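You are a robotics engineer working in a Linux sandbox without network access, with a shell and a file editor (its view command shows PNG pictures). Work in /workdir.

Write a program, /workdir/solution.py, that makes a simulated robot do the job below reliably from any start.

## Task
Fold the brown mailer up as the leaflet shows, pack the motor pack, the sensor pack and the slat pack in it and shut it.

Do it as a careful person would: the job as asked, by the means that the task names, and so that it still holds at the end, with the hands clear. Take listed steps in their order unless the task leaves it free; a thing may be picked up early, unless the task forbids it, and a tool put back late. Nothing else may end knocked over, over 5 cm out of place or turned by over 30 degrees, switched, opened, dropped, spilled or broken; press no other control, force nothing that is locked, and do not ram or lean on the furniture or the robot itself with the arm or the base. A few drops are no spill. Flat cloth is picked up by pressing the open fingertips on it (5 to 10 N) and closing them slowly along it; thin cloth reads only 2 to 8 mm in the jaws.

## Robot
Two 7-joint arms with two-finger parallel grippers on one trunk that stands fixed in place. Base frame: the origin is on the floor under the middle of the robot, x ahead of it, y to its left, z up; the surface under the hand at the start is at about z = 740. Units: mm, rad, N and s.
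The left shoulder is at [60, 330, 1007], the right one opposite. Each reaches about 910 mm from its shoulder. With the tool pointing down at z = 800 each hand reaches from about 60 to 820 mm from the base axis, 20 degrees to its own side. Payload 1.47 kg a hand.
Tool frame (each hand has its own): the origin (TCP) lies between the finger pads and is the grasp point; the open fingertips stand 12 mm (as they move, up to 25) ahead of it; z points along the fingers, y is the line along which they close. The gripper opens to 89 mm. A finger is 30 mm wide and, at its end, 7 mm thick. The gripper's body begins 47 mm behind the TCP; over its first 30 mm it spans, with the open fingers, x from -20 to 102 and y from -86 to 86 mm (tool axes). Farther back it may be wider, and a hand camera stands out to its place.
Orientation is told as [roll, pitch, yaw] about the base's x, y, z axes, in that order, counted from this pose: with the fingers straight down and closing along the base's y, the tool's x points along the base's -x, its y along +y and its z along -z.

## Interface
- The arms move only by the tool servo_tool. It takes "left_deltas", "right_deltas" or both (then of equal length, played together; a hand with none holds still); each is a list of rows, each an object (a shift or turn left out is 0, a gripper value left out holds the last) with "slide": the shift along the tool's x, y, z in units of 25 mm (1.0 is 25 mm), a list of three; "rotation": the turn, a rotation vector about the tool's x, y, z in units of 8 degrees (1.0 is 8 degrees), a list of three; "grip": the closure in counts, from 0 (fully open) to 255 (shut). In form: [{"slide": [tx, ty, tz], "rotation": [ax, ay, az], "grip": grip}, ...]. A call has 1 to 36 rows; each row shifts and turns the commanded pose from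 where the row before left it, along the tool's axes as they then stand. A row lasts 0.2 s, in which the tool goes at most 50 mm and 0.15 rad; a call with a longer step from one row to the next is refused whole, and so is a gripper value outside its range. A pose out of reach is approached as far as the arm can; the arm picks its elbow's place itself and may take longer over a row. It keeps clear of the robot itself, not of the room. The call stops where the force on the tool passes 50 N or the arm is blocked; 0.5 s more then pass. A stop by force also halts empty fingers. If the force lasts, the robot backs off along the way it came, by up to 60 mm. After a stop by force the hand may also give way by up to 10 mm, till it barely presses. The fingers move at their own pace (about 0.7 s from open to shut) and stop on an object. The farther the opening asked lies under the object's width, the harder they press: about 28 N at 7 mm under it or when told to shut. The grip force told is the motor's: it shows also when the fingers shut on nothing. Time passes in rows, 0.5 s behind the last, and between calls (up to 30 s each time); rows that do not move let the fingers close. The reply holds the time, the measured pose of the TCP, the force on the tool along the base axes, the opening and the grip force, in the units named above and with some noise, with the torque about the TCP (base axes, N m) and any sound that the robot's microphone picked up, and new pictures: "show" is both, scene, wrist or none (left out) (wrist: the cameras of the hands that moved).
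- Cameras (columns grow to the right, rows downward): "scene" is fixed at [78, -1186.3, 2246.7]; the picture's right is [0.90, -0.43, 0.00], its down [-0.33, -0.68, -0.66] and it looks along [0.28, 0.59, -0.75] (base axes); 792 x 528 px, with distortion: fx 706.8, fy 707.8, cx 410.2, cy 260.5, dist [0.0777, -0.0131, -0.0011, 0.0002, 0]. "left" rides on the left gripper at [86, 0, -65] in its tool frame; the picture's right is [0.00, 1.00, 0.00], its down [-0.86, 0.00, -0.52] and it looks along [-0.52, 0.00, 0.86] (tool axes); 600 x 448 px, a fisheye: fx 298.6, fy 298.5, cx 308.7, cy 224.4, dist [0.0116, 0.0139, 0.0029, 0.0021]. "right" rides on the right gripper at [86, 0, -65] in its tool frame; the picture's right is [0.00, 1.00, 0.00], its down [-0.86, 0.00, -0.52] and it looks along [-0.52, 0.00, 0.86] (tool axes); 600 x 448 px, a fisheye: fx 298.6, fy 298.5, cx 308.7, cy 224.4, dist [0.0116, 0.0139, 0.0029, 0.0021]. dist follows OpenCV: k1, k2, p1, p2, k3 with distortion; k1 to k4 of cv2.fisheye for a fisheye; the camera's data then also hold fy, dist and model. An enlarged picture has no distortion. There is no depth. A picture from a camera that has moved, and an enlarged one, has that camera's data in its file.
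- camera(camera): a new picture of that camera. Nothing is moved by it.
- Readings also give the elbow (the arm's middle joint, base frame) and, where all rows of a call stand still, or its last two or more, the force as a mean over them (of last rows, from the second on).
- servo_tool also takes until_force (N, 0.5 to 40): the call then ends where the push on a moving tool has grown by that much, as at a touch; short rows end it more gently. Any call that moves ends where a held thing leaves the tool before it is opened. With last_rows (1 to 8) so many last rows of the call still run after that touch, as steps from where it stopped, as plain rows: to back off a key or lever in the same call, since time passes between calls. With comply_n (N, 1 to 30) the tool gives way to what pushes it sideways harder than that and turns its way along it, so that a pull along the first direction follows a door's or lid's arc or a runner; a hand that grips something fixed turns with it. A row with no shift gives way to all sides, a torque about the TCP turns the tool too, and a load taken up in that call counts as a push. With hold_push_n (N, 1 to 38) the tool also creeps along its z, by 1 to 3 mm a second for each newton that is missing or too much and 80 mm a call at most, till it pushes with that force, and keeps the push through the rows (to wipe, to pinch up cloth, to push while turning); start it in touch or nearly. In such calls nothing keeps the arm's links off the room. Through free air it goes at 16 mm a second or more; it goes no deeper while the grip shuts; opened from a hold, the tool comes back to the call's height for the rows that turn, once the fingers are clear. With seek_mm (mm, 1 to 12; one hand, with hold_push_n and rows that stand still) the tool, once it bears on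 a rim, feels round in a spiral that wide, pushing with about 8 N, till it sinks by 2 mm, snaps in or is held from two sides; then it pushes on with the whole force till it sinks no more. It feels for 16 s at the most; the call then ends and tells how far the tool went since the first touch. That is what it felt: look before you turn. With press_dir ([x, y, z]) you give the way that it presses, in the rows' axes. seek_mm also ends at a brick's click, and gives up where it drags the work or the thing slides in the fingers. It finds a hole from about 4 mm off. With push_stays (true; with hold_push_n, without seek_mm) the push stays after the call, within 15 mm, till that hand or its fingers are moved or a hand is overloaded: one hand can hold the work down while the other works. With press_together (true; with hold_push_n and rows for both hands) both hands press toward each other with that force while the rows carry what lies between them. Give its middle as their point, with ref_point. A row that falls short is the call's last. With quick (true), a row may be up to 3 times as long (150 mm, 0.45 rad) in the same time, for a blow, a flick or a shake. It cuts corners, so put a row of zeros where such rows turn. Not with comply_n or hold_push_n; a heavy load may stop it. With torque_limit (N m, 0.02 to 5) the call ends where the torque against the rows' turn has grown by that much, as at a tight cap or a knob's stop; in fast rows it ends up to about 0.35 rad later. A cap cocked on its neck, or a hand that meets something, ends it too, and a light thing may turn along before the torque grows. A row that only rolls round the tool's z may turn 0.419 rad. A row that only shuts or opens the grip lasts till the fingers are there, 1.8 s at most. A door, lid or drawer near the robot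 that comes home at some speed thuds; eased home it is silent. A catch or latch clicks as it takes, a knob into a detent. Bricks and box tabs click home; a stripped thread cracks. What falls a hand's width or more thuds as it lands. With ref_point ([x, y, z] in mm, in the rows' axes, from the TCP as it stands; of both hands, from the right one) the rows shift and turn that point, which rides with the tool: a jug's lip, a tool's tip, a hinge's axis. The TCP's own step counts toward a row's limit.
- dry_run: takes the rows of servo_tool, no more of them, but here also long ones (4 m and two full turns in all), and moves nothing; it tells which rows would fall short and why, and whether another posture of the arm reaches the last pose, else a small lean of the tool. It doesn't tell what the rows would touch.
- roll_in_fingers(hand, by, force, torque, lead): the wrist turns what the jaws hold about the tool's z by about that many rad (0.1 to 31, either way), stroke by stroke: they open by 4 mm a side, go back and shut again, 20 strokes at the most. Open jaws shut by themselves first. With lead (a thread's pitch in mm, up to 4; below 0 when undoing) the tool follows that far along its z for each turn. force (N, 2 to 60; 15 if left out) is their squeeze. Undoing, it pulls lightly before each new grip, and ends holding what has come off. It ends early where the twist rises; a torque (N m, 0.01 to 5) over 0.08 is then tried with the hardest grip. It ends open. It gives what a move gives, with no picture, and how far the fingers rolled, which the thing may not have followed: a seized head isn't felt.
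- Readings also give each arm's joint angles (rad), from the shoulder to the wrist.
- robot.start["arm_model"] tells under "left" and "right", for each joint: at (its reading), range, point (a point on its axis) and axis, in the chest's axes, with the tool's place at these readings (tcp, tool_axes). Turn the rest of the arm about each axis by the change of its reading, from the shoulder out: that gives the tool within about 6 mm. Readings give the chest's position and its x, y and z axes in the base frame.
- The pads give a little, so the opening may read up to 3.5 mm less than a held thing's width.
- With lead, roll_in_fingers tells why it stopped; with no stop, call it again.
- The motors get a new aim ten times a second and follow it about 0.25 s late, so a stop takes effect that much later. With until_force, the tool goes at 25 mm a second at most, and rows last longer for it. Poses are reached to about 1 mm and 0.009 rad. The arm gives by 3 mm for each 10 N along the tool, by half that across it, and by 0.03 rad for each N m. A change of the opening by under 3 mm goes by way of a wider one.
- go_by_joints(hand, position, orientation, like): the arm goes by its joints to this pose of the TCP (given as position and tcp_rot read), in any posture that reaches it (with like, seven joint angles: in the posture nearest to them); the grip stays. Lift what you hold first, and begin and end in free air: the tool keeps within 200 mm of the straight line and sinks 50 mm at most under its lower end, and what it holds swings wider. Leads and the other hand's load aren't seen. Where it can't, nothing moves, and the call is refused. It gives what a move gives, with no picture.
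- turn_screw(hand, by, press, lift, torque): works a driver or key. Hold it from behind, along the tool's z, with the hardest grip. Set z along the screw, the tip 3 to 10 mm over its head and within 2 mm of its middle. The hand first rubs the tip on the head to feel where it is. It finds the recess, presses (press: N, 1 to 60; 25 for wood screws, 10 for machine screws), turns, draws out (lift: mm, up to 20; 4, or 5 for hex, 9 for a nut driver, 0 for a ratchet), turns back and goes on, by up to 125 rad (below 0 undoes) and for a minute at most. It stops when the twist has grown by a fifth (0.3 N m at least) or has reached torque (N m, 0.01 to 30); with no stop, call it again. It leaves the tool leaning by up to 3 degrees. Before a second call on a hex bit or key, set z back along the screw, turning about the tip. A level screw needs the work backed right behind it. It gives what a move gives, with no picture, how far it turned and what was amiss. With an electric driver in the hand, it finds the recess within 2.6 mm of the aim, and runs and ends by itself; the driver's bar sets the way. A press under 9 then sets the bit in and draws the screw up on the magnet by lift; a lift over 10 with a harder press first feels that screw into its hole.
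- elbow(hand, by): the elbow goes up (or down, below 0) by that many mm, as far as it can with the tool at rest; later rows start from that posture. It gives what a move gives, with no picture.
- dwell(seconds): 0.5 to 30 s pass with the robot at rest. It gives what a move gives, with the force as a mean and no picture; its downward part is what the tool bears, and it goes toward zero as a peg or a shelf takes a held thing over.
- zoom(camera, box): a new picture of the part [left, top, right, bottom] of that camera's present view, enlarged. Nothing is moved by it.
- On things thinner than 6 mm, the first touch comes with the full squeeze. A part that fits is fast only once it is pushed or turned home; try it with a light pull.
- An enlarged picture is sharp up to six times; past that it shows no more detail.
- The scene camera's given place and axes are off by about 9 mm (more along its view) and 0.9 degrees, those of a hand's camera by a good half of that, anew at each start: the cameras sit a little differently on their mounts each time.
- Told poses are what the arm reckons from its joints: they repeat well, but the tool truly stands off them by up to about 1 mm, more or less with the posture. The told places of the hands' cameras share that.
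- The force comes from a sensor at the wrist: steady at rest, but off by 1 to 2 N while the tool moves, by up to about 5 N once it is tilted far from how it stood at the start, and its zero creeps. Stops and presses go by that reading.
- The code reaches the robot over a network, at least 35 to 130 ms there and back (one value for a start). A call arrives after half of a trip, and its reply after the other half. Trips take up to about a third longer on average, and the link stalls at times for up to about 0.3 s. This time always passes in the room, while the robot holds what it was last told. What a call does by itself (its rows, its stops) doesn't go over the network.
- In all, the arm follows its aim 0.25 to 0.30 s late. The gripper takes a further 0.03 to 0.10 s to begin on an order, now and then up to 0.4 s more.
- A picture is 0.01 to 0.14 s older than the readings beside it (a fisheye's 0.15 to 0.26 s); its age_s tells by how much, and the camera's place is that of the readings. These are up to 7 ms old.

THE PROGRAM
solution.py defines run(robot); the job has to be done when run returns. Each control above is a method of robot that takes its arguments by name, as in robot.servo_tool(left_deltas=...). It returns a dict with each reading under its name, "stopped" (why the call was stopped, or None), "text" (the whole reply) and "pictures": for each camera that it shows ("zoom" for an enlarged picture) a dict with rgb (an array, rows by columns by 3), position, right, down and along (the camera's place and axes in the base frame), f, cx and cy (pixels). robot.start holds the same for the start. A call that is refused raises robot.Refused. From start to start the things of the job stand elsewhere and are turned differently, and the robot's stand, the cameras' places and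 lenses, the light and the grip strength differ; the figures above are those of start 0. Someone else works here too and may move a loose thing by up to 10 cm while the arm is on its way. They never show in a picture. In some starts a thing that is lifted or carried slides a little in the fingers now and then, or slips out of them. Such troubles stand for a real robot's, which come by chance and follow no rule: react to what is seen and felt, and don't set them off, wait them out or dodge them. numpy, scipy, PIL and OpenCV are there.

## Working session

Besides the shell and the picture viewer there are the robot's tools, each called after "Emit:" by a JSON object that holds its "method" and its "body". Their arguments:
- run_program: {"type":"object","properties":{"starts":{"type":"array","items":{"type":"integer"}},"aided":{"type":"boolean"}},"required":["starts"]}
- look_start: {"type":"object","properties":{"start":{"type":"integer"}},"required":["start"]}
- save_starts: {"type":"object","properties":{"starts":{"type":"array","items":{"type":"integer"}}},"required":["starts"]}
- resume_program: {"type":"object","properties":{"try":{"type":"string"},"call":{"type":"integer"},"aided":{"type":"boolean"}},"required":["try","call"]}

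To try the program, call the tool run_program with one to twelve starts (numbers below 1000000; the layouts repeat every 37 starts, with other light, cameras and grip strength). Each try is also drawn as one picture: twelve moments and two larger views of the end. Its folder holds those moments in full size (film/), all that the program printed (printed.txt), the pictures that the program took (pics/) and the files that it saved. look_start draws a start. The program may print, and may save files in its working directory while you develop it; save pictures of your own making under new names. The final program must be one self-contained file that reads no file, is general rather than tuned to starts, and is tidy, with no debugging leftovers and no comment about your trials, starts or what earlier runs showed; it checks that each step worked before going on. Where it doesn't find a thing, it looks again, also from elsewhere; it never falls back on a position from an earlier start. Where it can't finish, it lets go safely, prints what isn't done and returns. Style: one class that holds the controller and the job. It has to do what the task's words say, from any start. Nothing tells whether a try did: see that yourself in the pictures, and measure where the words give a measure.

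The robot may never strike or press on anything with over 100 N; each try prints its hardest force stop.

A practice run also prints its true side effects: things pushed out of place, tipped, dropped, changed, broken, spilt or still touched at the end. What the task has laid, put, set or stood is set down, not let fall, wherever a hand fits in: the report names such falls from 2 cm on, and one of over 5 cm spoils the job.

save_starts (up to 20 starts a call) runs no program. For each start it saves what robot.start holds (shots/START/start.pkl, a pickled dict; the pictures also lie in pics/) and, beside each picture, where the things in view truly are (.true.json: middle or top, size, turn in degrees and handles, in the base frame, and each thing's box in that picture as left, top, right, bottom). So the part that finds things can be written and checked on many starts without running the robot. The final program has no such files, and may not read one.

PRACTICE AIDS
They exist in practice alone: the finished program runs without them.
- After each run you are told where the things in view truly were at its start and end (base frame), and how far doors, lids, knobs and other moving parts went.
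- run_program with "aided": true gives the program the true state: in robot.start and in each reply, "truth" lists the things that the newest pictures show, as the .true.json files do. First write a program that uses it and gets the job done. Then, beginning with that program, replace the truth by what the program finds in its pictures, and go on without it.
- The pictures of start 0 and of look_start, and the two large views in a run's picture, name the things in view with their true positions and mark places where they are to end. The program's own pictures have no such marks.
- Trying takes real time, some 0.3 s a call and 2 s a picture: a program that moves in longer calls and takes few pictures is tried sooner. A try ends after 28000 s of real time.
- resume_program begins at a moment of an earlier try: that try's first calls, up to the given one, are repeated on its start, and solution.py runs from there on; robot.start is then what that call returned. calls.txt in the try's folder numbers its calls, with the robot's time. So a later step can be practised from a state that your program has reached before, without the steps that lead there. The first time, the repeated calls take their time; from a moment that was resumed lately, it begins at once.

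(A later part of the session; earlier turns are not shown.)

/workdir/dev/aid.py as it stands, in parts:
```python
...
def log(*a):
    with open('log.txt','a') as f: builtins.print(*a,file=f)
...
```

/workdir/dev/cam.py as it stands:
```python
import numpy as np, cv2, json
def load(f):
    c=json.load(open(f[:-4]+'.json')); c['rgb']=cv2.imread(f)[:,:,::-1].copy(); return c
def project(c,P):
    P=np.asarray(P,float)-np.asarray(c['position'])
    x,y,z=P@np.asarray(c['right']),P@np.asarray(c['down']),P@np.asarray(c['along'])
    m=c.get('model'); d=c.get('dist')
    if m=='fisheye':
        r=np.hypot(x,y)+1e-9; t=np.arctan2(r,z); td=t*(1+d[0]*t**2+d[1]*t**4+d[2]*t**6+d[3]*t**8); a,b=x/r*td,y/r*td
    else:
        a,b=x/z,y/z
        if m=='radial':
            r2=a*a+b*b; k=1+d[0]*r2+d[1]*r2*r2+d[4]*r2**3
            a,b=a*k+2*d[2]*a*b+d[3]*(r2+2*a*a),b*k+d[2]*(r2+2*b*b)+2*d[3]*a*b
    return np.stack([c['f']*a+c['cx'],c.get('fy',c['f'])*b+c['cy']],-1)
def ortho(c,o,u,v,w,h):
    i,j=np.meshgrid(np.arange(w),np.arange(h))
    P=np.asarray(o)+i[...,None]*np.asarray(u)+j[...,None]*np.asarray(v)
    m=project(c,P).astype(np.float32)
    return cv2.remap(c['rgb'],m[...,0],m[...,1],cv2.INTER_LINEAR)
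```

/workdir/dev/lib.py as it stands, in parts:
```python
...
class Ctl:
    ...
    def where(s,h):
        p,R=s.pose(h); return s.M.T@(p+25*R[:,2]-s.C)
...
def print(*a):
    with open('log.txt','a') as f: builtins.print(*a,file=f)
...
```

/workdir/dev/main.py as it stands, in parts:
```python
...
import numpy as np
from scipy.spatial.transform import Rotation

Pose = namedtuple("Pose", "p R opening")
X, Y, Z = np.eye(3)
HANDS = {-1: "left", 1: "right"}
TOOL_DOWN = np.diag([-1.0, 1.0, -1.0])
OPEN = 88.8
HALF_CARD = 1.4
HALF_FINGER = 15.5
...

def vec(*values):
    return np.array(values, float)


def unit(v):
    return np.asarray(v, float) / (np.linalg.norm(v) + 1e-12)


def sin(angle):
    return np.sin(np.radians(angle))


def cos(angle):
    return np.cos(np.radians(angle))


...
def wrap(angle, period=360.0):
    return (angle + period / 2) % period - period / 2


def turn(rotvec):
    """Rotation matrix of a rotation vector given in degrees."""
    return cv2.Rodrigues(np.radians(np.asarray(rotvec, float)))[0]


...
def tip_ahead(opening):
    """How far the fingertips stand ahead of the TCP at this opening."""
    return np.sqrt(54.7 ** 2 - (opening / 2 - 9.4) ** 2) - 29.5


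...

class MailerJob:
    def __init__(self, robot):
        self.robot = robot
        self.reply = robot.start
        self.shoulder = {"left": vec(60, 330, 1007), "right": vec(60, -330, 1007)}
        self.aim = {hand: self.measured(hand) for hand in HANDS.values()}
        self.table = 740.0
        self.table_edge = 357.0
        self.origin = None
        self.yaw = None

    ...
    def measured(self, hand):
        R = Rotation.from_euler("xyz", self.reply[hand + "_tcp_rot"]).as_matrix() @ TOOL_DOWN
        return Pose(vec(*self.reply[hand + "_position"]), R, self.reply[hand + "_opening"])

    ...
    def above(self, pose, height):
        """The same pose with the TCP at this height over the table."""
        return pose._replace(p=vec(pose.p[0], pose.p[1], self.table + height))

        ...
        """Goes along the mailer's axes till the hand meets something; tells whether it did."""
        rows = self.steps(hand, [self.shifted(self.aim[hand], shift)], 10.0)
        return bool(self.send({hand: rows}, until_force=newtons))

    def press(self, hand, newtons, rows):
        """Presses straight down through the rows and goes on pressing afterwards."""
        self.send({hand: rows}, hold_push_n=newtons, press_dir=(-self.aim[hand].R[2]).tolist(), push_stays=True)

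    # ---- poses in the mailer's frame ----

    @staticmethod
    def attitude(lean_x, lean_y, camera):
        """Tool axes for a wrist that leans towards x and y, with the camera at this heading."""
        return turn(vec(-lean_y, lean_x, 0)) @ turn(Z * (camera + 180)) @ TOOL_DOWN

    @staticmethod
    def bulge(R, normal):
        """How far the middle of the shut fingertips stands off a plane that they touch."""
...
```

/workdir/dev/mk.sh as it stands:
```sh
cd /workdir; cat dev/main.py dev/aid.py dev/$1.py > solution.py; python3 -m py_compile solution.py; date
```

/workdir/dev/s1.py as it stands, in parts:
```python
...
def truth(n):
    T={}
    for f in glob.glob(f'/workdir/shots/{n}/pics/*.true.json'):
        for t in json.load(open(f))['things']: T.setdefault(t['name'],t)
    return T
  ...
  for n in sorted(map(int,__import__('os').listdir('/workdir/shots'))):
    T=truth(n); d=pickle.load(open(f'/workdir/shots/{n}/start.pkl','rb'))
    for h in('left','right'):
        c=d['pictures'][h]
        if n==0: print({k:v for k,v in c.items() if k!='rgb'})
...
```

```bash
cd /workdir && cat > dev/s2.py <<'E'
from s1 import *
import os
tiles=[]
for n in sorted(map(int,os.listdir('/workdir/shots')))[:42]:
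    T=truth(n); c=pickle.load(open(f'/workdir/shots/{n}/start.pkl','rb'))['pictures']['left']
    row=[]
    for k,z in(('motor',766),('sensor',760),('slat',760)):
        t=T[k+' pack']; a=np.radians(t['yaw']); u=np.array([np.cos(a),np.sin(a),0])*.8; v=np.array([np.sin(a),-np.cos(a),0])*.8
        row.append(ortho(c,np.r_[t['centre'][:2],z]-45*u-65*v,u,v,90,130))
    im=np.hstack(row).copy(); cv2.putText(im,str(n),(2,12),0,.45,(255,255,0),1); tiles.append(im)
cv2.imwrite('/workdir/pics/a.png',np.vstack([np.hstack(tiles[i:i+6]) for i in range(0,42,6)])[:,:,::-1])
E
cd dev; python3 s2.py
```

```text
(no output)
```

View /workdir/pics/a.png

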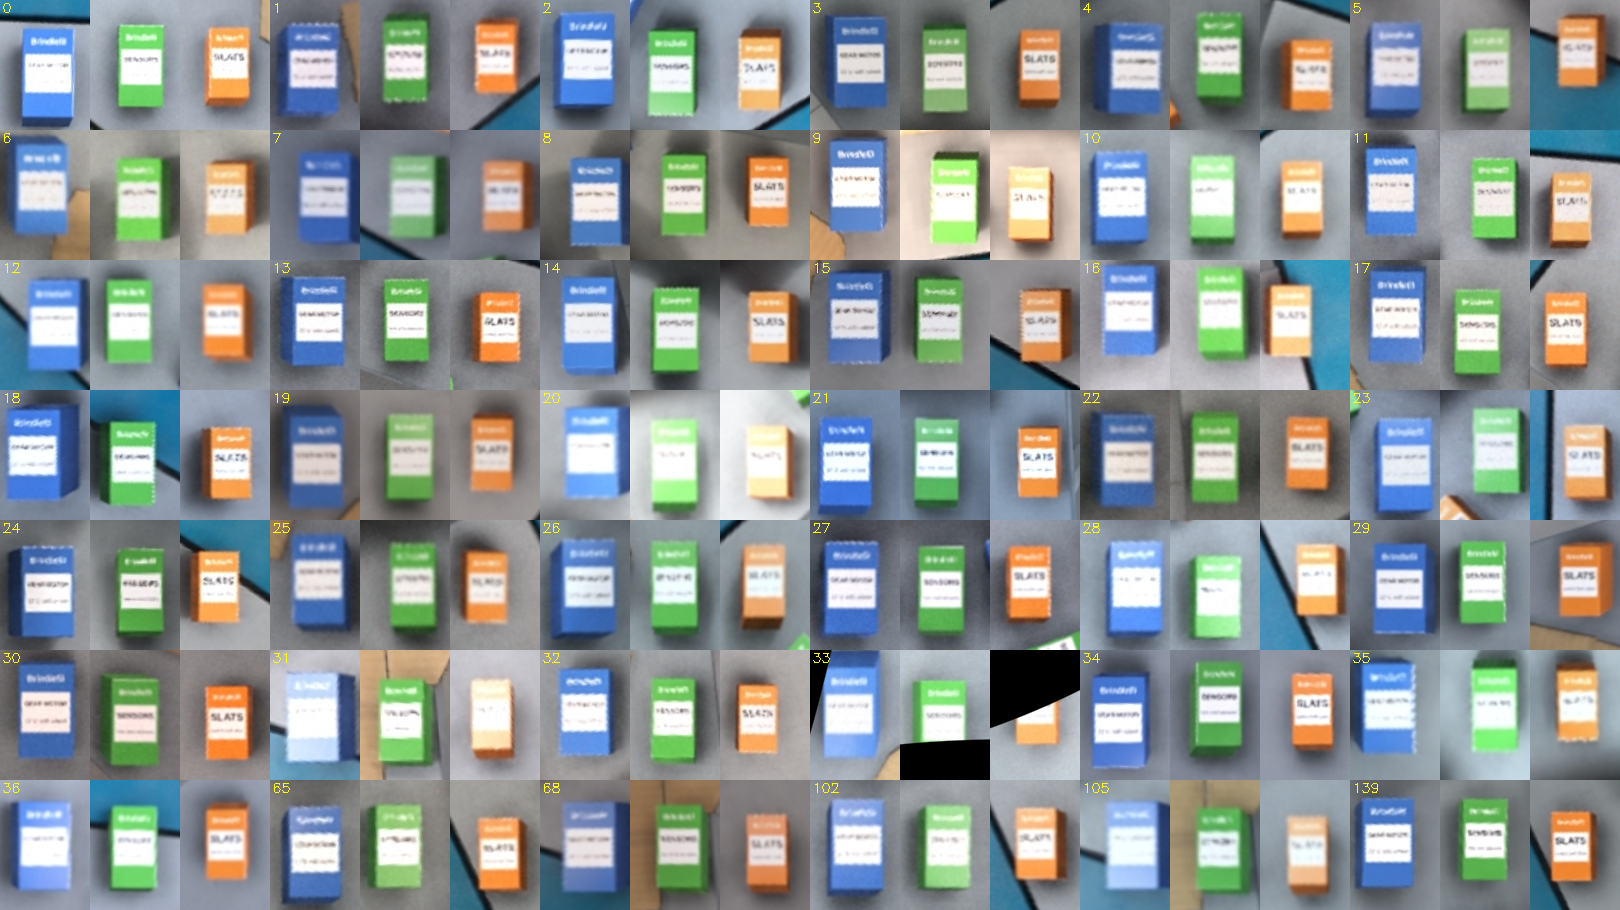

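```bash
cd /workdir && python3 - <<'E'
s=open('dev/main.py').read()
s=s.replace('''from scipy.spatial.transform import Rotation

Pose = namedtuple("Pose", "p R opening")
''','''from scipy.ndimage import map_coordinates
from scipy.optimize import least_squares
from scipy.spatial.transform import Rotation

Pose = namedtuple("Pose", "p R opening")
View = namedtuple("View", "hand picture clear card")
Panel = namedtuple("Panel", "parent hinge axis outline")
''')
s=s.replace('''OPEN = 88.8
''','''TABLE = 740.0
OPEN = 88.8
''')
s=s.replace('''

def vec(*values):''','''
# A pack's width, length and height, and how much red, green and blue its print takes out of its label's white.
PACKS = {"sensor pack": ((36, 66, 20), (0.50, 0.13, 0.58)),
         "slat pack": ((32, 56, 20), (-0.05, 0.30, 0.62)),
         "motor pack": ((42, 72, 26), (0.60, 0.42, 0.08))}
# Boxes round a hand in its tool frame, without the fingers: links, body and wrist, camera.
HAND_BOXES = [((-15, -86, -75), (15, 86, -35)), ((-45, -55, -290), (45, 55, -47)), ((38, -18, -128), (114, 18, -64))]


def vec(*values):''',1)
s=s.replace('''class MailerJob:
''','''def make_panels():
    """The blank's panels, parents first; those of the left and right side are named (name, -1) and (name, 1)."""
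    middle = {
        "floor": (None, 0, [(88.3, -54), (88.3, 54)]),
        "front wall": ("floor", -54, [(85.8, -54), (85.8, -114.5), (10.5, -114.5), (7.4, -107), (1, -104)]),
        "back wall": ("floor", 54, [(85.8, 54), (85.8, 115.2)]),
        "lid": ("back wall", 115.2, [(78, 115.2), (78, 213), (72.5, 219.4)]),
        "flap": ("lid", 219.4, [(72.5, 219.4), (72.5, 258), (67, 269.5), (56, 275)])}
    ear = [(85, 56.5), (135, 56.5), (135, 97), (111, 111), (85, 112)]
    sided = {
        "front ear": ("front wall", 85, [(x, -y) for x, y in ear]),
        "back ear": ("back wall", 85, ear),
        "wing": ("lid", 77.2, [(77, 117), (92, 121), (104, 128), (118, 143), (129, 162), (129, 195), (77, 212.5)]),
        "outer wall": ("floor", 88.3, [(88.3, -55.5), (149.3, -55.5), (149.3, 55.5), (88.3, 55.5)]),
        "wall top": ("outer wall", 149.3, [(149.3, -51.5), (156, -51.5), (156, 51.5), (149.3, 51.5)]),
        "inner wall": ("wall top", 156, [(156, -51.5), (216.5, -48.5), (216.5, 48.5), (156, 51.5)])}

    def both_faces(corners):
        line = np.vstack([np.linspace(a, b, int(np.hypot(*np.subtract(b, a)) / 7) + 1, endpoint=False)
                          for a, b in zip(corners, corners[1:] + corners[:1])])
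        return np.array([np.c_[line, np.full(len(line), z)] for z in (0, 2 * HALF_CARD)])

    panels = {name: Panel(parent, vec(0, y, HALF_CARD), np.sign(y) * X,
                          both_faces(half + [(-a, b) for a, b in half[::-1]]))
              for name, (parent, y, half) in middle.items()}
    for side in HANDS:
        for name, (parent, x, corners) in sided.items():
            panels[name, side] = Panel(parent if parent in middle else (parent, side), vec(side * x, 0, HALF_CARD),
                                       -side * Y, both_faces(corners) * (side, 1, 1))
    return panels


PANELS = make_panels()


def mailer_outlines(station, folds):
    """The outlines of both faces of all panels in the base frame; a station is x, y and yaw."""
    frames, outlines = {None: (turn(Z * station[2]), vec(station[0], station[1], TABLE))}, []
    for name, panel in PANELS.items():
        R, p = frames[panel.parent]
        bent = R @ turn(panel.axis * folds.get(name, 0.0))
        frames[name] = bent, p + (R - bent) @ panel.hinge
        outlines += list(panel.outline @ bent.T + frames[name][1])
    return outlines


def project(picture, mount, points):
    """Pixels of a hand camera for these points; `mount` is the shift and turn by which the camera sits off."""
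    axes = np.array([picture["right"], picture["down"], picture["along"]]).T
    q = ((points - picture["position"]) @ axes - mount[:3]) @ turn(mount[3:])
    radius = np.hypot(q[..., 0], q[..., 1]) + 1e-9
    angle = np.arctan2(radius, q[..., 2])
    scale = angle * np.polyval([*picture["dist"][::-1], 1], np.minimum(angle, 1.4) ** 2) / radius
    return q[..., :2] * scale[..., None] * (picture["f"], picture["fy"]) + (picture["cx"], picture["cy"])


def card_mask(rgb, clear):
    """The largest patch of brown card in a picture."""
    smooth = cv2.GaussianBlur(rgb.astype(np.float32), (0, 0), 1.0) + 4
    warm, red = np.log(smooth[..., 0] / smooth[..., 2]), np.log(smooth[..., 0] / smooth[..., 1])
    lit = clear & (smooth[..., 0] > 25)
    grey = lit & (np.abs(warm + 0.05) < 0.25)
    warm, red = warm - np.median(warm[grey]), red - np.median(red[grey])
    brown = lit & (warm > 0.2) & (red > 0.12 * warm) & (red < 0.62 * warm)
    if not brown.any():
        return brown
    card = (brown & (warm > 0.5 * np.median(warm[brown]))).astype(np.uint8)
    card = cv2.morphologyEx(cv2.medianBlur(card, 3), cv2.MORPH_CLOSE, np.ones((5, 5), np.uint8))
    _, labels, stats, _ = cv2.connectedComponentsWithStats(card)
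    areas = np.r_[0, stats[1:, cv2.CC_STAT_AREA]]
    return (areas > 0.15 * areas.max())[labels]


def pack_match(image, step, name, yaw):
    """How well the top of this pack, at this yaw, matches round each pixel of a view from above."""
    (width, length, _), ink = PACKS[name]
    reach = np.arange(-int(50 / step), int(50 / step) + 1) * step
    across, along = np.einsum("ji,jkl->ikl", turn(Z * yaw)[:2, :2], np.array(np.meshgrid(reach, reach)))

    def colour(x, y, size_x, size_y):
        kernel = (np.clip((size_x / 2 - abs(across - x)) / step + 0.5, 0, 1)
                  * np.clip((size_y / 2 - abs(along - y)) / step + 0.5, 0, 1))
        return cv2.filter2D(image, -1, (kernel / kernel.sum()).astype(np.float32))

    def step_between(a, b):
        return np.linalg.norm((a - b) / label, axis=2)

    label = np.maximum(colour(0, 0, 0.86 * width, 0.42 * length), 40)
    inks, edges = [], []
    for end in (-1, 1):
        y, size = 0.37 * end * length, 0.22 * length
        printed = colour(0, y, 0.9 * width, size)
        taken = 1 - printed / label
        amount = taken @ unit(ink)
        beside = [step_between(printed, colour(side * (width / 2 + 4), y, 5, size)) for side in (-1, 1)]
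        inks += [amount - 2 * np.linalg.norm(taken - amount[..., None] * unit(ink), axis=2), 1.5 * np.maximum(*beside)]
        edges += [step_between(*[colour(0, end * (length / 2 + d), width, 3) for d in (-1.5, 1.5)]),
                  step_between(*[colour(end * (width / 2 + d), 0, 3, length) for d in (-1.5, 1.5)])]
    return np.min(inks, axis=0) * np.mean(np.sqrt(edges), axis=0) ** 2


class MailerJob:
''')
s=s.replace('''    # ---- poses in the mailer's frame ----
''','''    # ---- seeing ----

    def pixels(self, view, points):
        return project(view.picture, self.mount[view.hand], points)

    def view(self, hand, picture=None):
        """A picture of this hand's camera, with the pixels that no hand hides and those that show card."""
        picture = picture or self.robot.camera(camera=hand)["pictures"][hand]
        clear = np.zeros(picture["rgb"].shape[:2], np.uint8)
        cv2.circle(clear, (int(picture["cx"]), int(picture["cy"])), int(picture["f"]), 1, -1)
        clear = cv2.erode(clear, np.ones((7, 7), np.uint8), borderValue=0)
        lattice = np.array(list(np.ndindex(3, 3, 3))) / 2
        for other in HANDS.values():
            pose = self.measured(other)
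            half, tip = pose.opening / 2, tip_ahead(pose.opening)
            boxes = [box for side in (-1, 1) for box in (((-17, side * (half - 2), -35), (19, side * (half + 16), tip + 3)),
                                                         ((-15, side * half, -50), (17, side * (half + 32), tip - 38)))]
            for low, high in boxes + (HAND_BOXES if other != hand else [((-20, -86, -60), (30, 86, -42))]):
                corners = pose.p + (low + lattice * np.subtract(high, low)) @ pose.R.T
                corners = corners[(corners - picture["position"]) @ picture["along"] > 0]
                if len(corners):
                    hull = cv2.convexHull(project(picture, self.mount[hand], corners).astype(np.int32))
                    cv2.fillConvexPoly(clear, hull, 0)
        return View(hand, picture, clear > 0, card_mask(picture["rgb"], clear > 0))

    def silhouette(self, view, outlines):
        shape = np.zeros(view.card.shape, np.uint8)
        pixels = np.round(16 * self.pixels(view, np.vstack(outlines))).astype(np.int32)
        for polygon in np.split(pixels, np.cumsum([len(outline) for outline in outlines[:-1]])):
            cv2.fillPoly(shape, [polygon], 1, shift=4)
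        return shape > 0

    def mismatch(self, views, station, folds):
        """The share of the mailer's picture in which model and views disagree."""
        outlines = mailer_outlines(station, folds)
        shapes = [self.silhouette(view, outlines) & view.clear for view in views]
        return (sum(np.sum(shape ^ view.card) + 200 for shape, view in zip(shapes, views))
                / sum(np.sum(shape | view.card) + 200 for shape, view in zip(shapes, views)))

    def centred(self, views, station, folds):
        """The station shifted till the middle of the model's silhouette lies on that of the card."""
        for _ in range(3):
            outlines, slopes, gaps = mailer_outlines(station, folds), [0.01 * np.eye(2)], [np.zeros(2)]
            middle = np.vstack(outlines).mean(axis=0)
            for view in views:
                shapes = view.card, self.silhouette(view, outlines) & view.clear
                card, model = [vec(m["m10"], m["m01"], m["m00"] + 1) for m in map(cv2.moments, np.uint8(shapes))]
                weight = min(card[2], model[2]) / 1e4
                slopes.append(weight * (self.pixels(view, middle + np.array([X, Y])) - self.pixels(view, middle)).T)
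                gaps.append(weight * (card[:2] / card[2] - model[:2] / model[2]))
            station = station + np.r_[np.linalg.lstsq(np.vstack(slopes), np.hstack(gaps), rcond=None)[0], 0]
        return station

    def fit(self, views, station, folds, calibrate=False):
        """Station and fold angles, or station and camera mounts, for which the model's rim lies on the card's."""
        names, hands = list(folds), list(self.mount) if calibrate else []
        first = values = np.hstack([station, [folds[name] for name in names], *[self.mount[hand] for hand in hands], 0])
        spread = np.hstack([[100] * 3, [2] * len(names), [8, 8, 8, 0.8, 0.8, 0.8] * len(hands), 0.2])
        depths = [sum(sign * np.maximum(cv2.distanceTransform(np.uint8(area), cv2.DIST_L2, 5) - 0.5, 0)
                      for sign, area in ((1, view.card), (-1, ~view.card))) for view in views]

        def model(values):
            self.mount.update(zip(hands, values[3 + len(names):-1].reshape(-1, 6)))
            return mailer_outlines(values[:3], dict(zip(names, values[3:])))

        def rim(view, outlines):
            inner = cv2.erode(np.uint8(self.silhouette(view, outlines)), np.ones((3, 3), np.uint8))
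            usable = cv2.erode(np.uint8(view.clear), np.ones((7, 7), np.uint8)) > inner
            return map_coordinates(np.uint8(usable), self.pixels(view, np.vstack(outlines)).T[::-1], order=0) > 0

        def errors(values):
            points = np.vstack(model(values))
            return np.hstack([map_coordinates(depth, self.pixels(view, points[chosen]).T[::-1], float, 1, "nearest")
                              - values[-1] for view, depth, chosen in zip(views, depths, rims)] + [(values - first) / spread])

        for tolerance in (5.0, 2.0, 1.0):
            rims = [rim(view, model(values)) for view in views]
            values = least_squares(errors, values, loss="cauchy", f_scale=tolerance, max_nfev=15).x
        model(values)
        return values[:3], dict(zip(names, values[3:]))

    def find_mailer(self, views, guess, folds, turns):
        """Station, fold angles and mismatch of the mailer, sought at these turns from a guessed station."""
        stations = [guess] + [self.centred(views, guess + angle * Z, folds) for angle in turns]
        station = min(stations, key=lambda station: self.mismatch(views, station, folds))
        station, folds = self.fit(views, station, folds)
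        return station, folds, self.mismatch(views, station, folds)

    def from_above(self, view, middle, reach, step, height):
        """The view laid on a level plane round a point, and each pixel's x and y."""
        line = np.arange(-reach, reach + step, step)
        grid = np.dstack(np.meshgrid(middle[0] + line, middle[1] + line))
        pixels = self.pixels(view, np.dstack([grid, np.full(grid.shape[:2], TABLE + height)])).astype(np.float32)
        return cv2.remap(np.float32(view.picture["rgb"] * view.clear[..., None]), pixels, None, cv2.INTER_LINEAR), grid

    def find_pack(self, view, name, middle, reach, floor=0.0):
        """The match, x, y and yaw of the likeliest place of a pack round a point."""
        best = vec(0, middle[0], middle[1], 0)
        for reach, step, turns in ((reach, 3.0, range(0, 180, 15)), (56, 1.0, range(-12, 13, 2))):
            image, grid = self.from_above(view, best[1:3], reach, step, floor + PACKS[name][0][2])
            matches = np.array([pack_match(image, step, name, best[3] + angle) for angle in turns])
            k, row, column = np.unravel_index(np.argmax(matches), matches.shape)
            best = vec(matches.max(), *grid[row, column], best[3] + turns[k])
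        return best

    def find_corner(self, view):
        """The near right corner of the blue table, or None."""
        image, grid = self.from_above(view, (350, 330), 330, 2.0, 0.0)
        hue, saturation, value = cv2.split(cv2.cvtColor(cv2.blur(image, (3, 3)), cv2.COLOR_RGB2HSV))
        _, labels, stats, _ = cv2.connectedComponentsWithStats(np.uint8((abs(hue - 196) < 13) & (saturation > 0.4) & (value > 45)))
        areas = np.r_[0, stats[1:, cv2.CC_STAT_AREA]]
        if areas.max() < 2000:
            return None
        blue = labels == np.argmax(areas)
        fronts, sides = [np.where(blue, grid[..., k], np.inf).min(axis=1 - k) for k in (0, 1)]
        return vec(*[np.percentile(line[np.isfinite(line)], 15) for line in (fronts, sides)])

    # ---- poses in the mailer's frame ----
''')
s=s.replace('''        self.table_edge = 357.0
''','''        self.table_edge = 357.0
        self.mount = {hand: np.zeros(6) for hand in HANDS.values()}
''')
open('dev/main.py','w').write(s)
E
cat > dev/s3.py <<'E'
from s1 import truth,pickle,np
from main import *
import os,time
np.set_printoptions(precision=2,suppress=True,linewidth=200)
class R: pass
for n in sorted(map(int,os.listdir('/workdir/shots'))):
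    T=truth(n); r=R(); r.start=pickle.load(open(f'/workdir/shots/{n}/start.pkl','rb')); j=MailerJob(r)
    assert all(r.start['pictures'][h]['model']=='fisheye' for h in('left','right'))
    t=time.time(); V=[j.view(h,r.start['pictures'][h]) for h in('left','right')]
    st,_,m=j.find_mailer(V,vec(560,-220,0),{},range(0,360,15)); t1=time.time()-t
    b=T['brown mailer']; out='%3d %s %.0f m%.2f'%(n,(st[:2]-b['centre'][:2]).round(),wrap(st[2]-b['yaw']),m)
    for k in PACKS:
        p=j.find_pack(V[0],k,(500,100),400); out+=' | %.3f %s %.0f'%(p[0],(p[1:3]-T[k]['centre'][:2]).round(),wrap(p[3]-T[k]['yaw'],180))
    c=j.find_corner(V[0]); sh=T.get('folded pink t-shirt')
    print(out,'|',c if c is None or sh is None else ('rel',c-sh['centre'][:2]+(650,147)),'%.1f %.1f'%(t1,time.time()-t))
E
cd dev; python3 s3.py
```

```text
  0 [ 3. -5.] 0 m0.02 | 0.150 [ 3. -4.] -1 | 0.199 [ 1. -3.] 0 | 0.160 [ 3. -4.] 0 | ('rel', array([340., 280.])) 0.2 8.1
  1 [-2.  5.] 0 m0.05 | 0.143 [-3. -2.] 1 | 0.233 [-3. -4.] -1 | 0.132 [205. 339.] -37 | [200. 382.] 0.2 8.1
  2 [-7. -3.] 0 m0.07 | 0.172 [7. 0.] -1 | 0.160 [8. 3.] -1 | 0.172 [-61. 518.] 72 | ('rel', array([264., 288.])) 0.2 8.2
  3 [-9.  4.] -1 m0.11 | 0.163 [4. 0.] 0 | 0.213 [ 3. -1.] -1 | 0.005 [ 12. 451.] 37 | ('rel', array([282., 278.])) 0.2 8.3
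  4 [2. 1.] 0 m0.06 | 0.121 [ 7. -5.] -1 | 0.214 [ 7. -6.] -1 | 0.133 [ 6. -5.] -1 | [256. 232.] 0.2 8.1
  5 [-3. -4.] -0 m0.05 | 0.106 [ 0. -3.] 1 | 0.198 [  2. -10.] -1 | 0.079 [-159.  512.] 69 | [208. 274.] 0.2 8.2
  6 [5. 3.] 0 m0.07 | 0.149 [-2.  3.] 0 | 0.115 [0. 3.] 0 | 0.069 [-79. 626.] -16 | ('rel', array([200., 290.])) 0.2 8.1
  7 [-3. -1.] 0 m0.05 | 0.093 [-5. -1.] -2 | 0.142 [-6. -1.] 0 | 0.076 [-109.  609.] -4 | [244. 232.] 0.2 8.1
  8 [ -5. -10.] 0 m0.07 | 0.127 [-4.  4.] -1 | 0.251 [-3.  3.] 1 | 0.160 [-5.  8.] 1 | ('rel', array([260., 286.])) 0.2 8.2
  9 [ 5. -5.] -0 m0.08 | 0.088 [-6.  6.] -2 | 0.052 [340. 289.] -88 | 0.171 [-7.  3.] 1 | ('rel', array([275.8, 290. ])) 0.2 8.2
 10 [-8.  5.] -1 m0.08 | 0.080 [-1.  2.] -1 | 0.127 [-3.  1.] 2 | 0.295 [237. 284.] -14 | [196. 282.] 0.2 8.1
 11 [-10.   5.] -0 m0.05 | 0.145 [-3. -5.] 0 | 0.122 [-2. -9.] -1 | 0.136 [-4. -2.] -1 | ('rel', array([290., 270.])) 0.2 8.1
 12 [-2. -5.] 0 m0.03 | 0.131 [-4. -4.] 0 | 0.178 [-2. -4.] -1 | 0.148 [287.  77.] -30 | ('rel', array([310., 282.])) 0.2 8.1
 13 [-5.  2.] -0 m0.03 | 0.130 [5. 0.] 1 | 0.303 [4. 0.] 1 | 0.143 [3. 2.] -1 | ('rel', array([272., 284.])) 0.2 8.1
 14 [-1. -3.] 1 m0.05 | 0.227 [-2. -2.] 1 | 0.225 [-3. -1.] -1 | 0.173 [-2. -2.] 0 | ('rel', array([276., 280.])) 0.2 8.2
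 15 [  3. -13.] 1 m0.06 | 0.181 [-5. -2.] 0 | 0.230 [-4. -1.] 0 | 0.160 [-5. -3.] 0 | [196. 232.] 0.2 8.4
 16 [ -5. -11.] 0 m0.09 | 0.143 [ -6. -12.] 1 | 0.123 [ -7. -10.] 0 | 0.007 [  4. 372.] 7 | ('rel', array([284., 278.])) 0.2 8.6
 17 [ 3. -2.] 0 m0.05 | 0.130 [-8.  3.] 0 | 0.237 [-7.  5.] 1 | 0.144 [207. 279.] -64 | ('rel', array([254., 292.])) 0.2 8.6
 18 [-8. -7.] -1 m0.06 | 0.249 [ 1. -7.] -1 | 0.250 [ 2. -8.] 0 | 0.278 [149. 416.] 81 | ('rel', array([204., 282.])) 0.2 8.4
 19 [ 1. -0.] 0 m0.04 | 0.121 [ 1. -4.] -1 | 0.215 [ 1. -3.] -1 | 0.132 [-1. -5.] -1 | ('rel', array([238., 286.])) 0.2 8.7
 20 [-8. -0.] -0 m0.05 | 0.086 [ 126. -158.] -79 | 0.289 [ 169. -225.] -58 | 0.163 [111. 336.] 54 | ('rel', array([194., 290.])) 0.2 8.7
 21 [-0.  2.] 1 m0.08 | 0.115 [-3.  7.] -2 | 0.253 [-2.  6.] -1 | 0.196 [162. 289.] -58 | ('rel', array([222., 286.])) 0.2 8.7
 22 [8. 6.] 0 m0.05 | 0.182 [-1. -3.] 0 | 0.252 [ 1. -2.] -1 | 0.141 [ 0. -4.] 0 | ('rel', array([286., 286.])) 0.2 8.6
 23 [2. 5.] -0 m0.10 | 0.106 [-3. -9.] 0 | 0.096 [-5. -8.] -3 | 0.195 [194. 210.] -43 | ('rel', array([272., 276.])) 0.2 8.6
 24 [-0. -0.] 1 m0.04 | 0.113 [-3. -5.] 0 | 0.259 [-4. -4.] 0 | 0.077 [-108.  556.] 38 | ('rel', array([216., 284.])) 0.2 9.0
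 25 [-1. -5.] 1 m0.02 | 0.142 [-1. -6.] 0 | 0.203 [-1. -7.] 0 | 0.122 [194. 327.] 9 | [252. 378.] 0.2 9.1
 26 [-4. -4.] 1 m0.08 | 0.143 [0. 1.] 1 | 0.150 [1. 3.] -1 | 0.196 [136. 228.] -41 | ('rel', array([192., 284.])) 0.2 9.2
 27 [4. 1.] 1 m0.05 | 0.161 [-1.  3.] 0 | 0.298 [-3.  4.] 1 | 0.210 [-2.  3.] -1 | ('rel', array([278., 288.])) 0.2 9.8
 28 [-9.  1.] 0 m0.09 | 0.084 [ 1. -8.] 0 | 0.124 [  0. -10.] 1 | 0.204 [209. 278.] 86 | [212. 374.] 0.3 10.1
 29 [-2.  4.] 0 m0.03 | 0.184 [-1.  3.] 0 | 0.229 [-2.  4.] -1 | 0.181 [-1.  4.] 0 | ('rel', array([298., 288.])) 0.2 10.5
 30 [-6.  2.] -1 m0.07 | 0.164 [-3. -2.] 0 | 0.302 [-2.  5.] 0 | 0.136 [-4.  2.] 1 | ('rel', array([279.5, 293.5])) 0.3 10.9
 31 [ 2. -5.] -1 m0.05 | 0.170 [4. 3.] 1 | 0.124 [ 142. -250.] -44 | 0.182 [106. 174.] -6 | [298. 290.] 0.4 11.1
 32 [3. 2.] -0 m0.06 | 0.152 [3. 4.] 0 | 0.175 [ 2. -6.] -1 | 0.139 [ 1. -3.] -1 | ('rel', array([274., 270.])) 0.3 10.0
 33 [-13.  -3.] 0 m0.06 | 0.029 [ 199. -379.] -24 | -0.000 [ 254. -530.] -64 | 0.088 [ 15. 531.] -8 | ('rel', array([394., 292.])) 0.3 9.9
 34 [-2. -5.] -0 m0.07 | 0.125 [ 6. -7.] 1 | 0.219 [ 6. -5.] 1 | 0.069 [-17. 473.] 74 | ('rel', array([274., 278.])) 0.3 9.6
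 35 [-0. -3.] 0 m0.06 | 0.119 [-8.  3.] 0 | 0.175 [-7.  3.] 2 | 0.205 [-163.  514.] -39 | [188. 286.] 0.2 9.8
 36 [-1.  4.] -0 m0.03 | 0.195 [-1. -1.] 0 | 0.225 [0. 1.] 1 | 0.233 [187. 218.] 8 | ('rel', array([250., 286.])) 0.3 10.0
 65 [-3. -4.] -0 m0.03 | 0.155 [-5.  0.] 0 | 0.238 [-7.  0.] 1 | 0.123 [-5. -1.] 0 | [192. 388.] 0.3 10.0
 68 [ 2. -0.] -0 m0.04 | 0.135 [-3.  1.] 1 | 0.001 [  62. -456.] -79 | 0.097 [-136.  287.] -28 | ('rel', array([208., 286.])) 0.3 9.9
102 [-2.  1.] 0 m0.04 | 0.146 [ 2. -1.] 0 | 0.156 [ 197. -334.] 40 | 0.170 [186. 234.] -13 | ('rel', array([228., 284.])) 0.3 9.9
105 [4. 0.] -1 m0.06 | 0.110 [-2.  2.] 1 | 0.087 [-5.  1.] -1 | 0.156 [ 89. 172.] -16 | [298. 286.] 0.2 9.9
139 [-1. -4.] 0 m0.05 | 0.126 [0. 5.] -2 | 0.309 [1. 4.] 1 | 0.153 [1. 6.] 0 | ('rel', array([280., 290.])) 0.3 10.0
142 [-2. -3.] -0 m0.04 | 0.171 [-2.  4.] -1 | 0.119 [ 172. -216.] -42 | 0.129 [2. 8.] 0 | [292. 302.] 0.3 10.0
176 [-3.  3.] 0 m0.04 | 0.120 [5. 6.] 0 | 0.120 [4. 7.] 1 | 0.004 [246. 278.] 20 | [200. 392.] 0.3 10.2
179 [ 0. -2.] -0 m0.05 | 0.109 [1. 2.] -1 | 0.117 [-1. -1.] -1 | 0.142 [ 70. 128.] 0 | [304. 284.] 0.2 10.2
213 [-3.  4.] -0 m0.05 | 0.192 [-4. -3.] 0 | 0.198 [-3. -3.] -1 | 0.196 [-3. -3.] 0 | ('rel', array([264., 280.])) 0.3 10.4
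```

```bash
cd /workdir && grep -h "raise_side_wall [0-9]\|roll_side [0-9]\|pinch [0-9]\|seat_side_wall [0-9]" runs/03[3-7]_start28/log.txt | cut -c1-150 | head -50; cat runs/021_start28/log.txt runs/022_start28/log.txt | cut -c1-150 | head -40; sed -n 1,12p runs/034_start28/printed.txt | cut -c1-200
```

```text
raise_side_wall 291.6 [480.0, -59.0, 762.0] 90.0 6 
raise_side_wall 294.1 [481.0, -61.0, 742.0] 91.0 0 liw=4 low=8 lwt=4
raise_side_wall 297.8 [481.0, -60.0, 742.0] 91.0 0 low=86
raise_side_wall 310.6 [481.0, -61.0, 742.0] 91.0 0 liw=9 low=90 lwt=99
raise_side_wall 316.3 [481.0, -61.0, 742.0] 90.0 0 liw=2
roll_side 323.6 [481.0, -60.0, 742.0] 91.0 0 low=88 lwt=57
roll_side 324.7 [481.0, -60.0, 742.0] 91.0 0 lwt=61
roll_side 325.9 [481.0, -60.0, 742.0] 91.0 0 liw=6 lwt=82
roll_side 327.0 [481.0, -61.0, 742.0] 91.0 0 low=90 lwt=97
roll_side 328.4 [481.0, -61.0, 742.0] 91.0 0 liw=24 lwt=99
roll_side 329.4 [481.0, -61.0, 742.0] 91.0 0 liw=39
roll_side 330.8 [481.0, -61.0, 741.0] 90.0 0 liw=51
roll_side 332.2 [481.0, -61.0, 742.0] 91.0 0 liw=59
roll_side 333.7 [481.0, -61.0, 741.0] 91.0 0 lbe=89 lfe=89 liw=67 lwt=95
roll_side 334.6 [481.0, -62.0, 741.0] 91.0 0 liw=73 lwt=89 rbe=89 rfe=89
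roll_side 335.4 [481.0, -62.0, 741.0] 91.0 0 
raise_side_wall 354.3 [479.0, -140.0, 760.0] 90.0 4 
raise_side_wall 356.7 [480.0, -139.0, 742.0] 90.0 1 riw=4 row=9 rwt=5
raise_side_wall 360.6 [479.0, -139.0, 742.0] 91.0 1 rbe=89 row=87
raise_side_wall 373.4 [479.0, -139.0, 742.0] 91.0 1 riw=8 row=90 rwt=99
raise_side_wall 379.1 [479.0, -139.0, 743.0] 91.0 1 riw=2 rwt=58
roll_side 386.1 [479.0, -139.0, 743.0] 91.0 0 row=89
roll_side 398.1 [479.0, -137.0, 742.0] 91.0 0 riw=74 rwt=90
roll_side 403.0 [478.0, -136.0, 745.0] 91.0 1 riw=85 rwt=82
roll_side 404.1 [479.0, -139.0, 742.0] 91.0 1 riw=73
seat_side_wall 408.5 [480.0, -140.0, 742.0] 90.0 0 rbe=87 riw=52 row=49 rwt=67
seat_side_wall 409.6 [479.0, -139.0, 742.0] 90.0 0 riw=46 rwt=58
seat_side_wall 414.9 [480.0, -140.0, 741.0] 91.0 0 liw=96
seat_side_wall 416.0 [480.0, -140.0, 741.0] 91.0 0 
pinch 395.7 [479.0, -139.0, 742.0] 91.0 1 riw=60 row=90 rwt=98
pinch 398.6 [479.0, -139.0, 742.0] 91.0 1 lbe=90 riw=110 rwt=70
pinch 399.9 [479.0, -139.0, 743.0] 91.0 1 riw=100 rwt=80
seat_side_wall 405.2 [480.0, -139.0, 742.0] 90.0 1 riw=86 rwt=93
seat_side_wall 406.2 [480.0, -139.0, 742.0] 90.0 1 
seat_side_wall 412.3 [483.0, -139.0, 741.0] 90.0 0 liw=88 lwt=92
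seat_side_wall 413.6 [483.0, -139.0, 741.0] 90.0 0 
run 0.0 [608.0, -97.0, 741.0] 76.0 0 
  steer l 18.2 e [0 1 2] F [1 4 7] q [0.2 0.8 1.4] elb1199 
  steer r 18.2 e [-1  0  2] F [-2 -3  6] q [ 0.   0.4 -1.6] elb1293 
place 22.8 [524.0, -156.0, 742.0] -14.0 0 
asked [ 545.  -120.   -18.8] got [ 534.9 -112.3]
  steer l 37.6 e [ 0 -1  1] F [-1  1  4] q [0.2 0.6 1.4] elb1118 
  steer r 37.6 e [ 0 -1  2] F [ 3 -2  6] q [ 0.1  0.4 -1.7] elb1289 
place 42.0 [435.0, -128.0, 742.0] -90.0 0 
asked [ 477. -125.  -90.] got [ 480.  -127.9]
break_back_crease 49.7 [437.0, -127.0, 742.0] -90.0 0 
  break_back_crease l 53.8 e [-1 -1  0] F [0 0 0] q [-1.8  0.5  2.9] elb1246 
break_back_crease 59.1 [496.0, -127.0, 804.0] -91.0 93 bw=85 fw=4 l=8
break_back_crease 64.8 [451.0, -126.0, 776.0] -91.0 39 bw=38 l=2
  break_back_crease r 66.1 e [  0  -1 -14] F [0 0 0] q [ 0.6  1.3 -0.2] elb1259 
break_back_crease 71.1 [438.0, -126.0, 742.0] -91.0 0 bw=36 fw=1
raise_back_wall 76.2 [439.0, -127.0, 741.0] -91.0 0 bw=36 fw=1
  raise_back_wall r 78.7 e [ 15 -41  43] F [ 1 -1  1] q [ 1.   1.8 -0.5] elb1143 ['stopped in row 9 (right hand): the force on the tool passed its lim
run 42.0 [435.0, -128.0, 742.0] -90.0 0 
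break_back_crease 49.5 [436.0, -128.0, 742.0] -90.0 0 
break_back_crease 59.0 [504.0, -126.0, 802.0] -92.0 100 bw=93 fw=4 l=7
break_back_crease 64.9 [453.0, -124.0, 778.0] -92.0 41 bw=41 l=2
  break_back_crease r 67.0 e [ -1  -1 -14] F [0 0 0] q [ 0.5  1.4 -0.2] elb1239 
break_back_crease 73.4 [438.0, -124.0, 742.0] -92.0 0 bw=38 fw=1
raise_back_wall 79.3 [438.0, -124.0, 742.0] -92.0 0 bw=38 fw=1
  raise_back_wall r 89.1 e [ 0  7 12] F [ 4 -2 25] q [ 0.6  0.4 -0. ] elb1296 
raise_back_wall 89.1 [438.0, -124.0, 741.0] -92.0 0 bw=143 fw=1 lbe=-10 l=41 tf=1
  raise_back_wall l 94.6 e [ 0  1 -9] F [1 0 0] q [-0.   0.3  0.3] elb1233 
raise_back_wall 94.6 [438.0, -123.0, 742.0] -92.0 0 bw=74 fw=1 lbe=-3 l=18 tf=1
  hold r 114.1 e [ 1 -1 -1] F [1 0 0] q [-0.   0.1 -3. ] elb1263 
  hold r 114.9 e [0 0 0] F [0 0 0] q [-0.1  0.1 -3. ] elb1260 
  hold r 116.5 e [-1  0 -5] F [ 2 -6 22] q [-0.1  0.1 -3. ] elb1256 
raise_front_wall 116.5 [439.0, -123.0, 741.0] -92.0 0 bw=74 lbe=-3 l=18 rbe=-3
  raise_front_wall l 127.3 e [ 2 -4  4] F [ 0 -8  6] q [-1.8  0.4  2.4] elb1250 
raise_front_wall 127.3 [448.0, -121.0, 741.0] -96.0 0 bw=71 fw=142 lbe=-3 lfe=-13 l=17 rbe=-3 rfe=-13
raise_front_wall 130.1 [448.0, -121.0, 741.0] -96.0 0 bw=71 fw=73 lbe=-3 lfe=-2 l=17 rbe=-3 rfe=-2
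```

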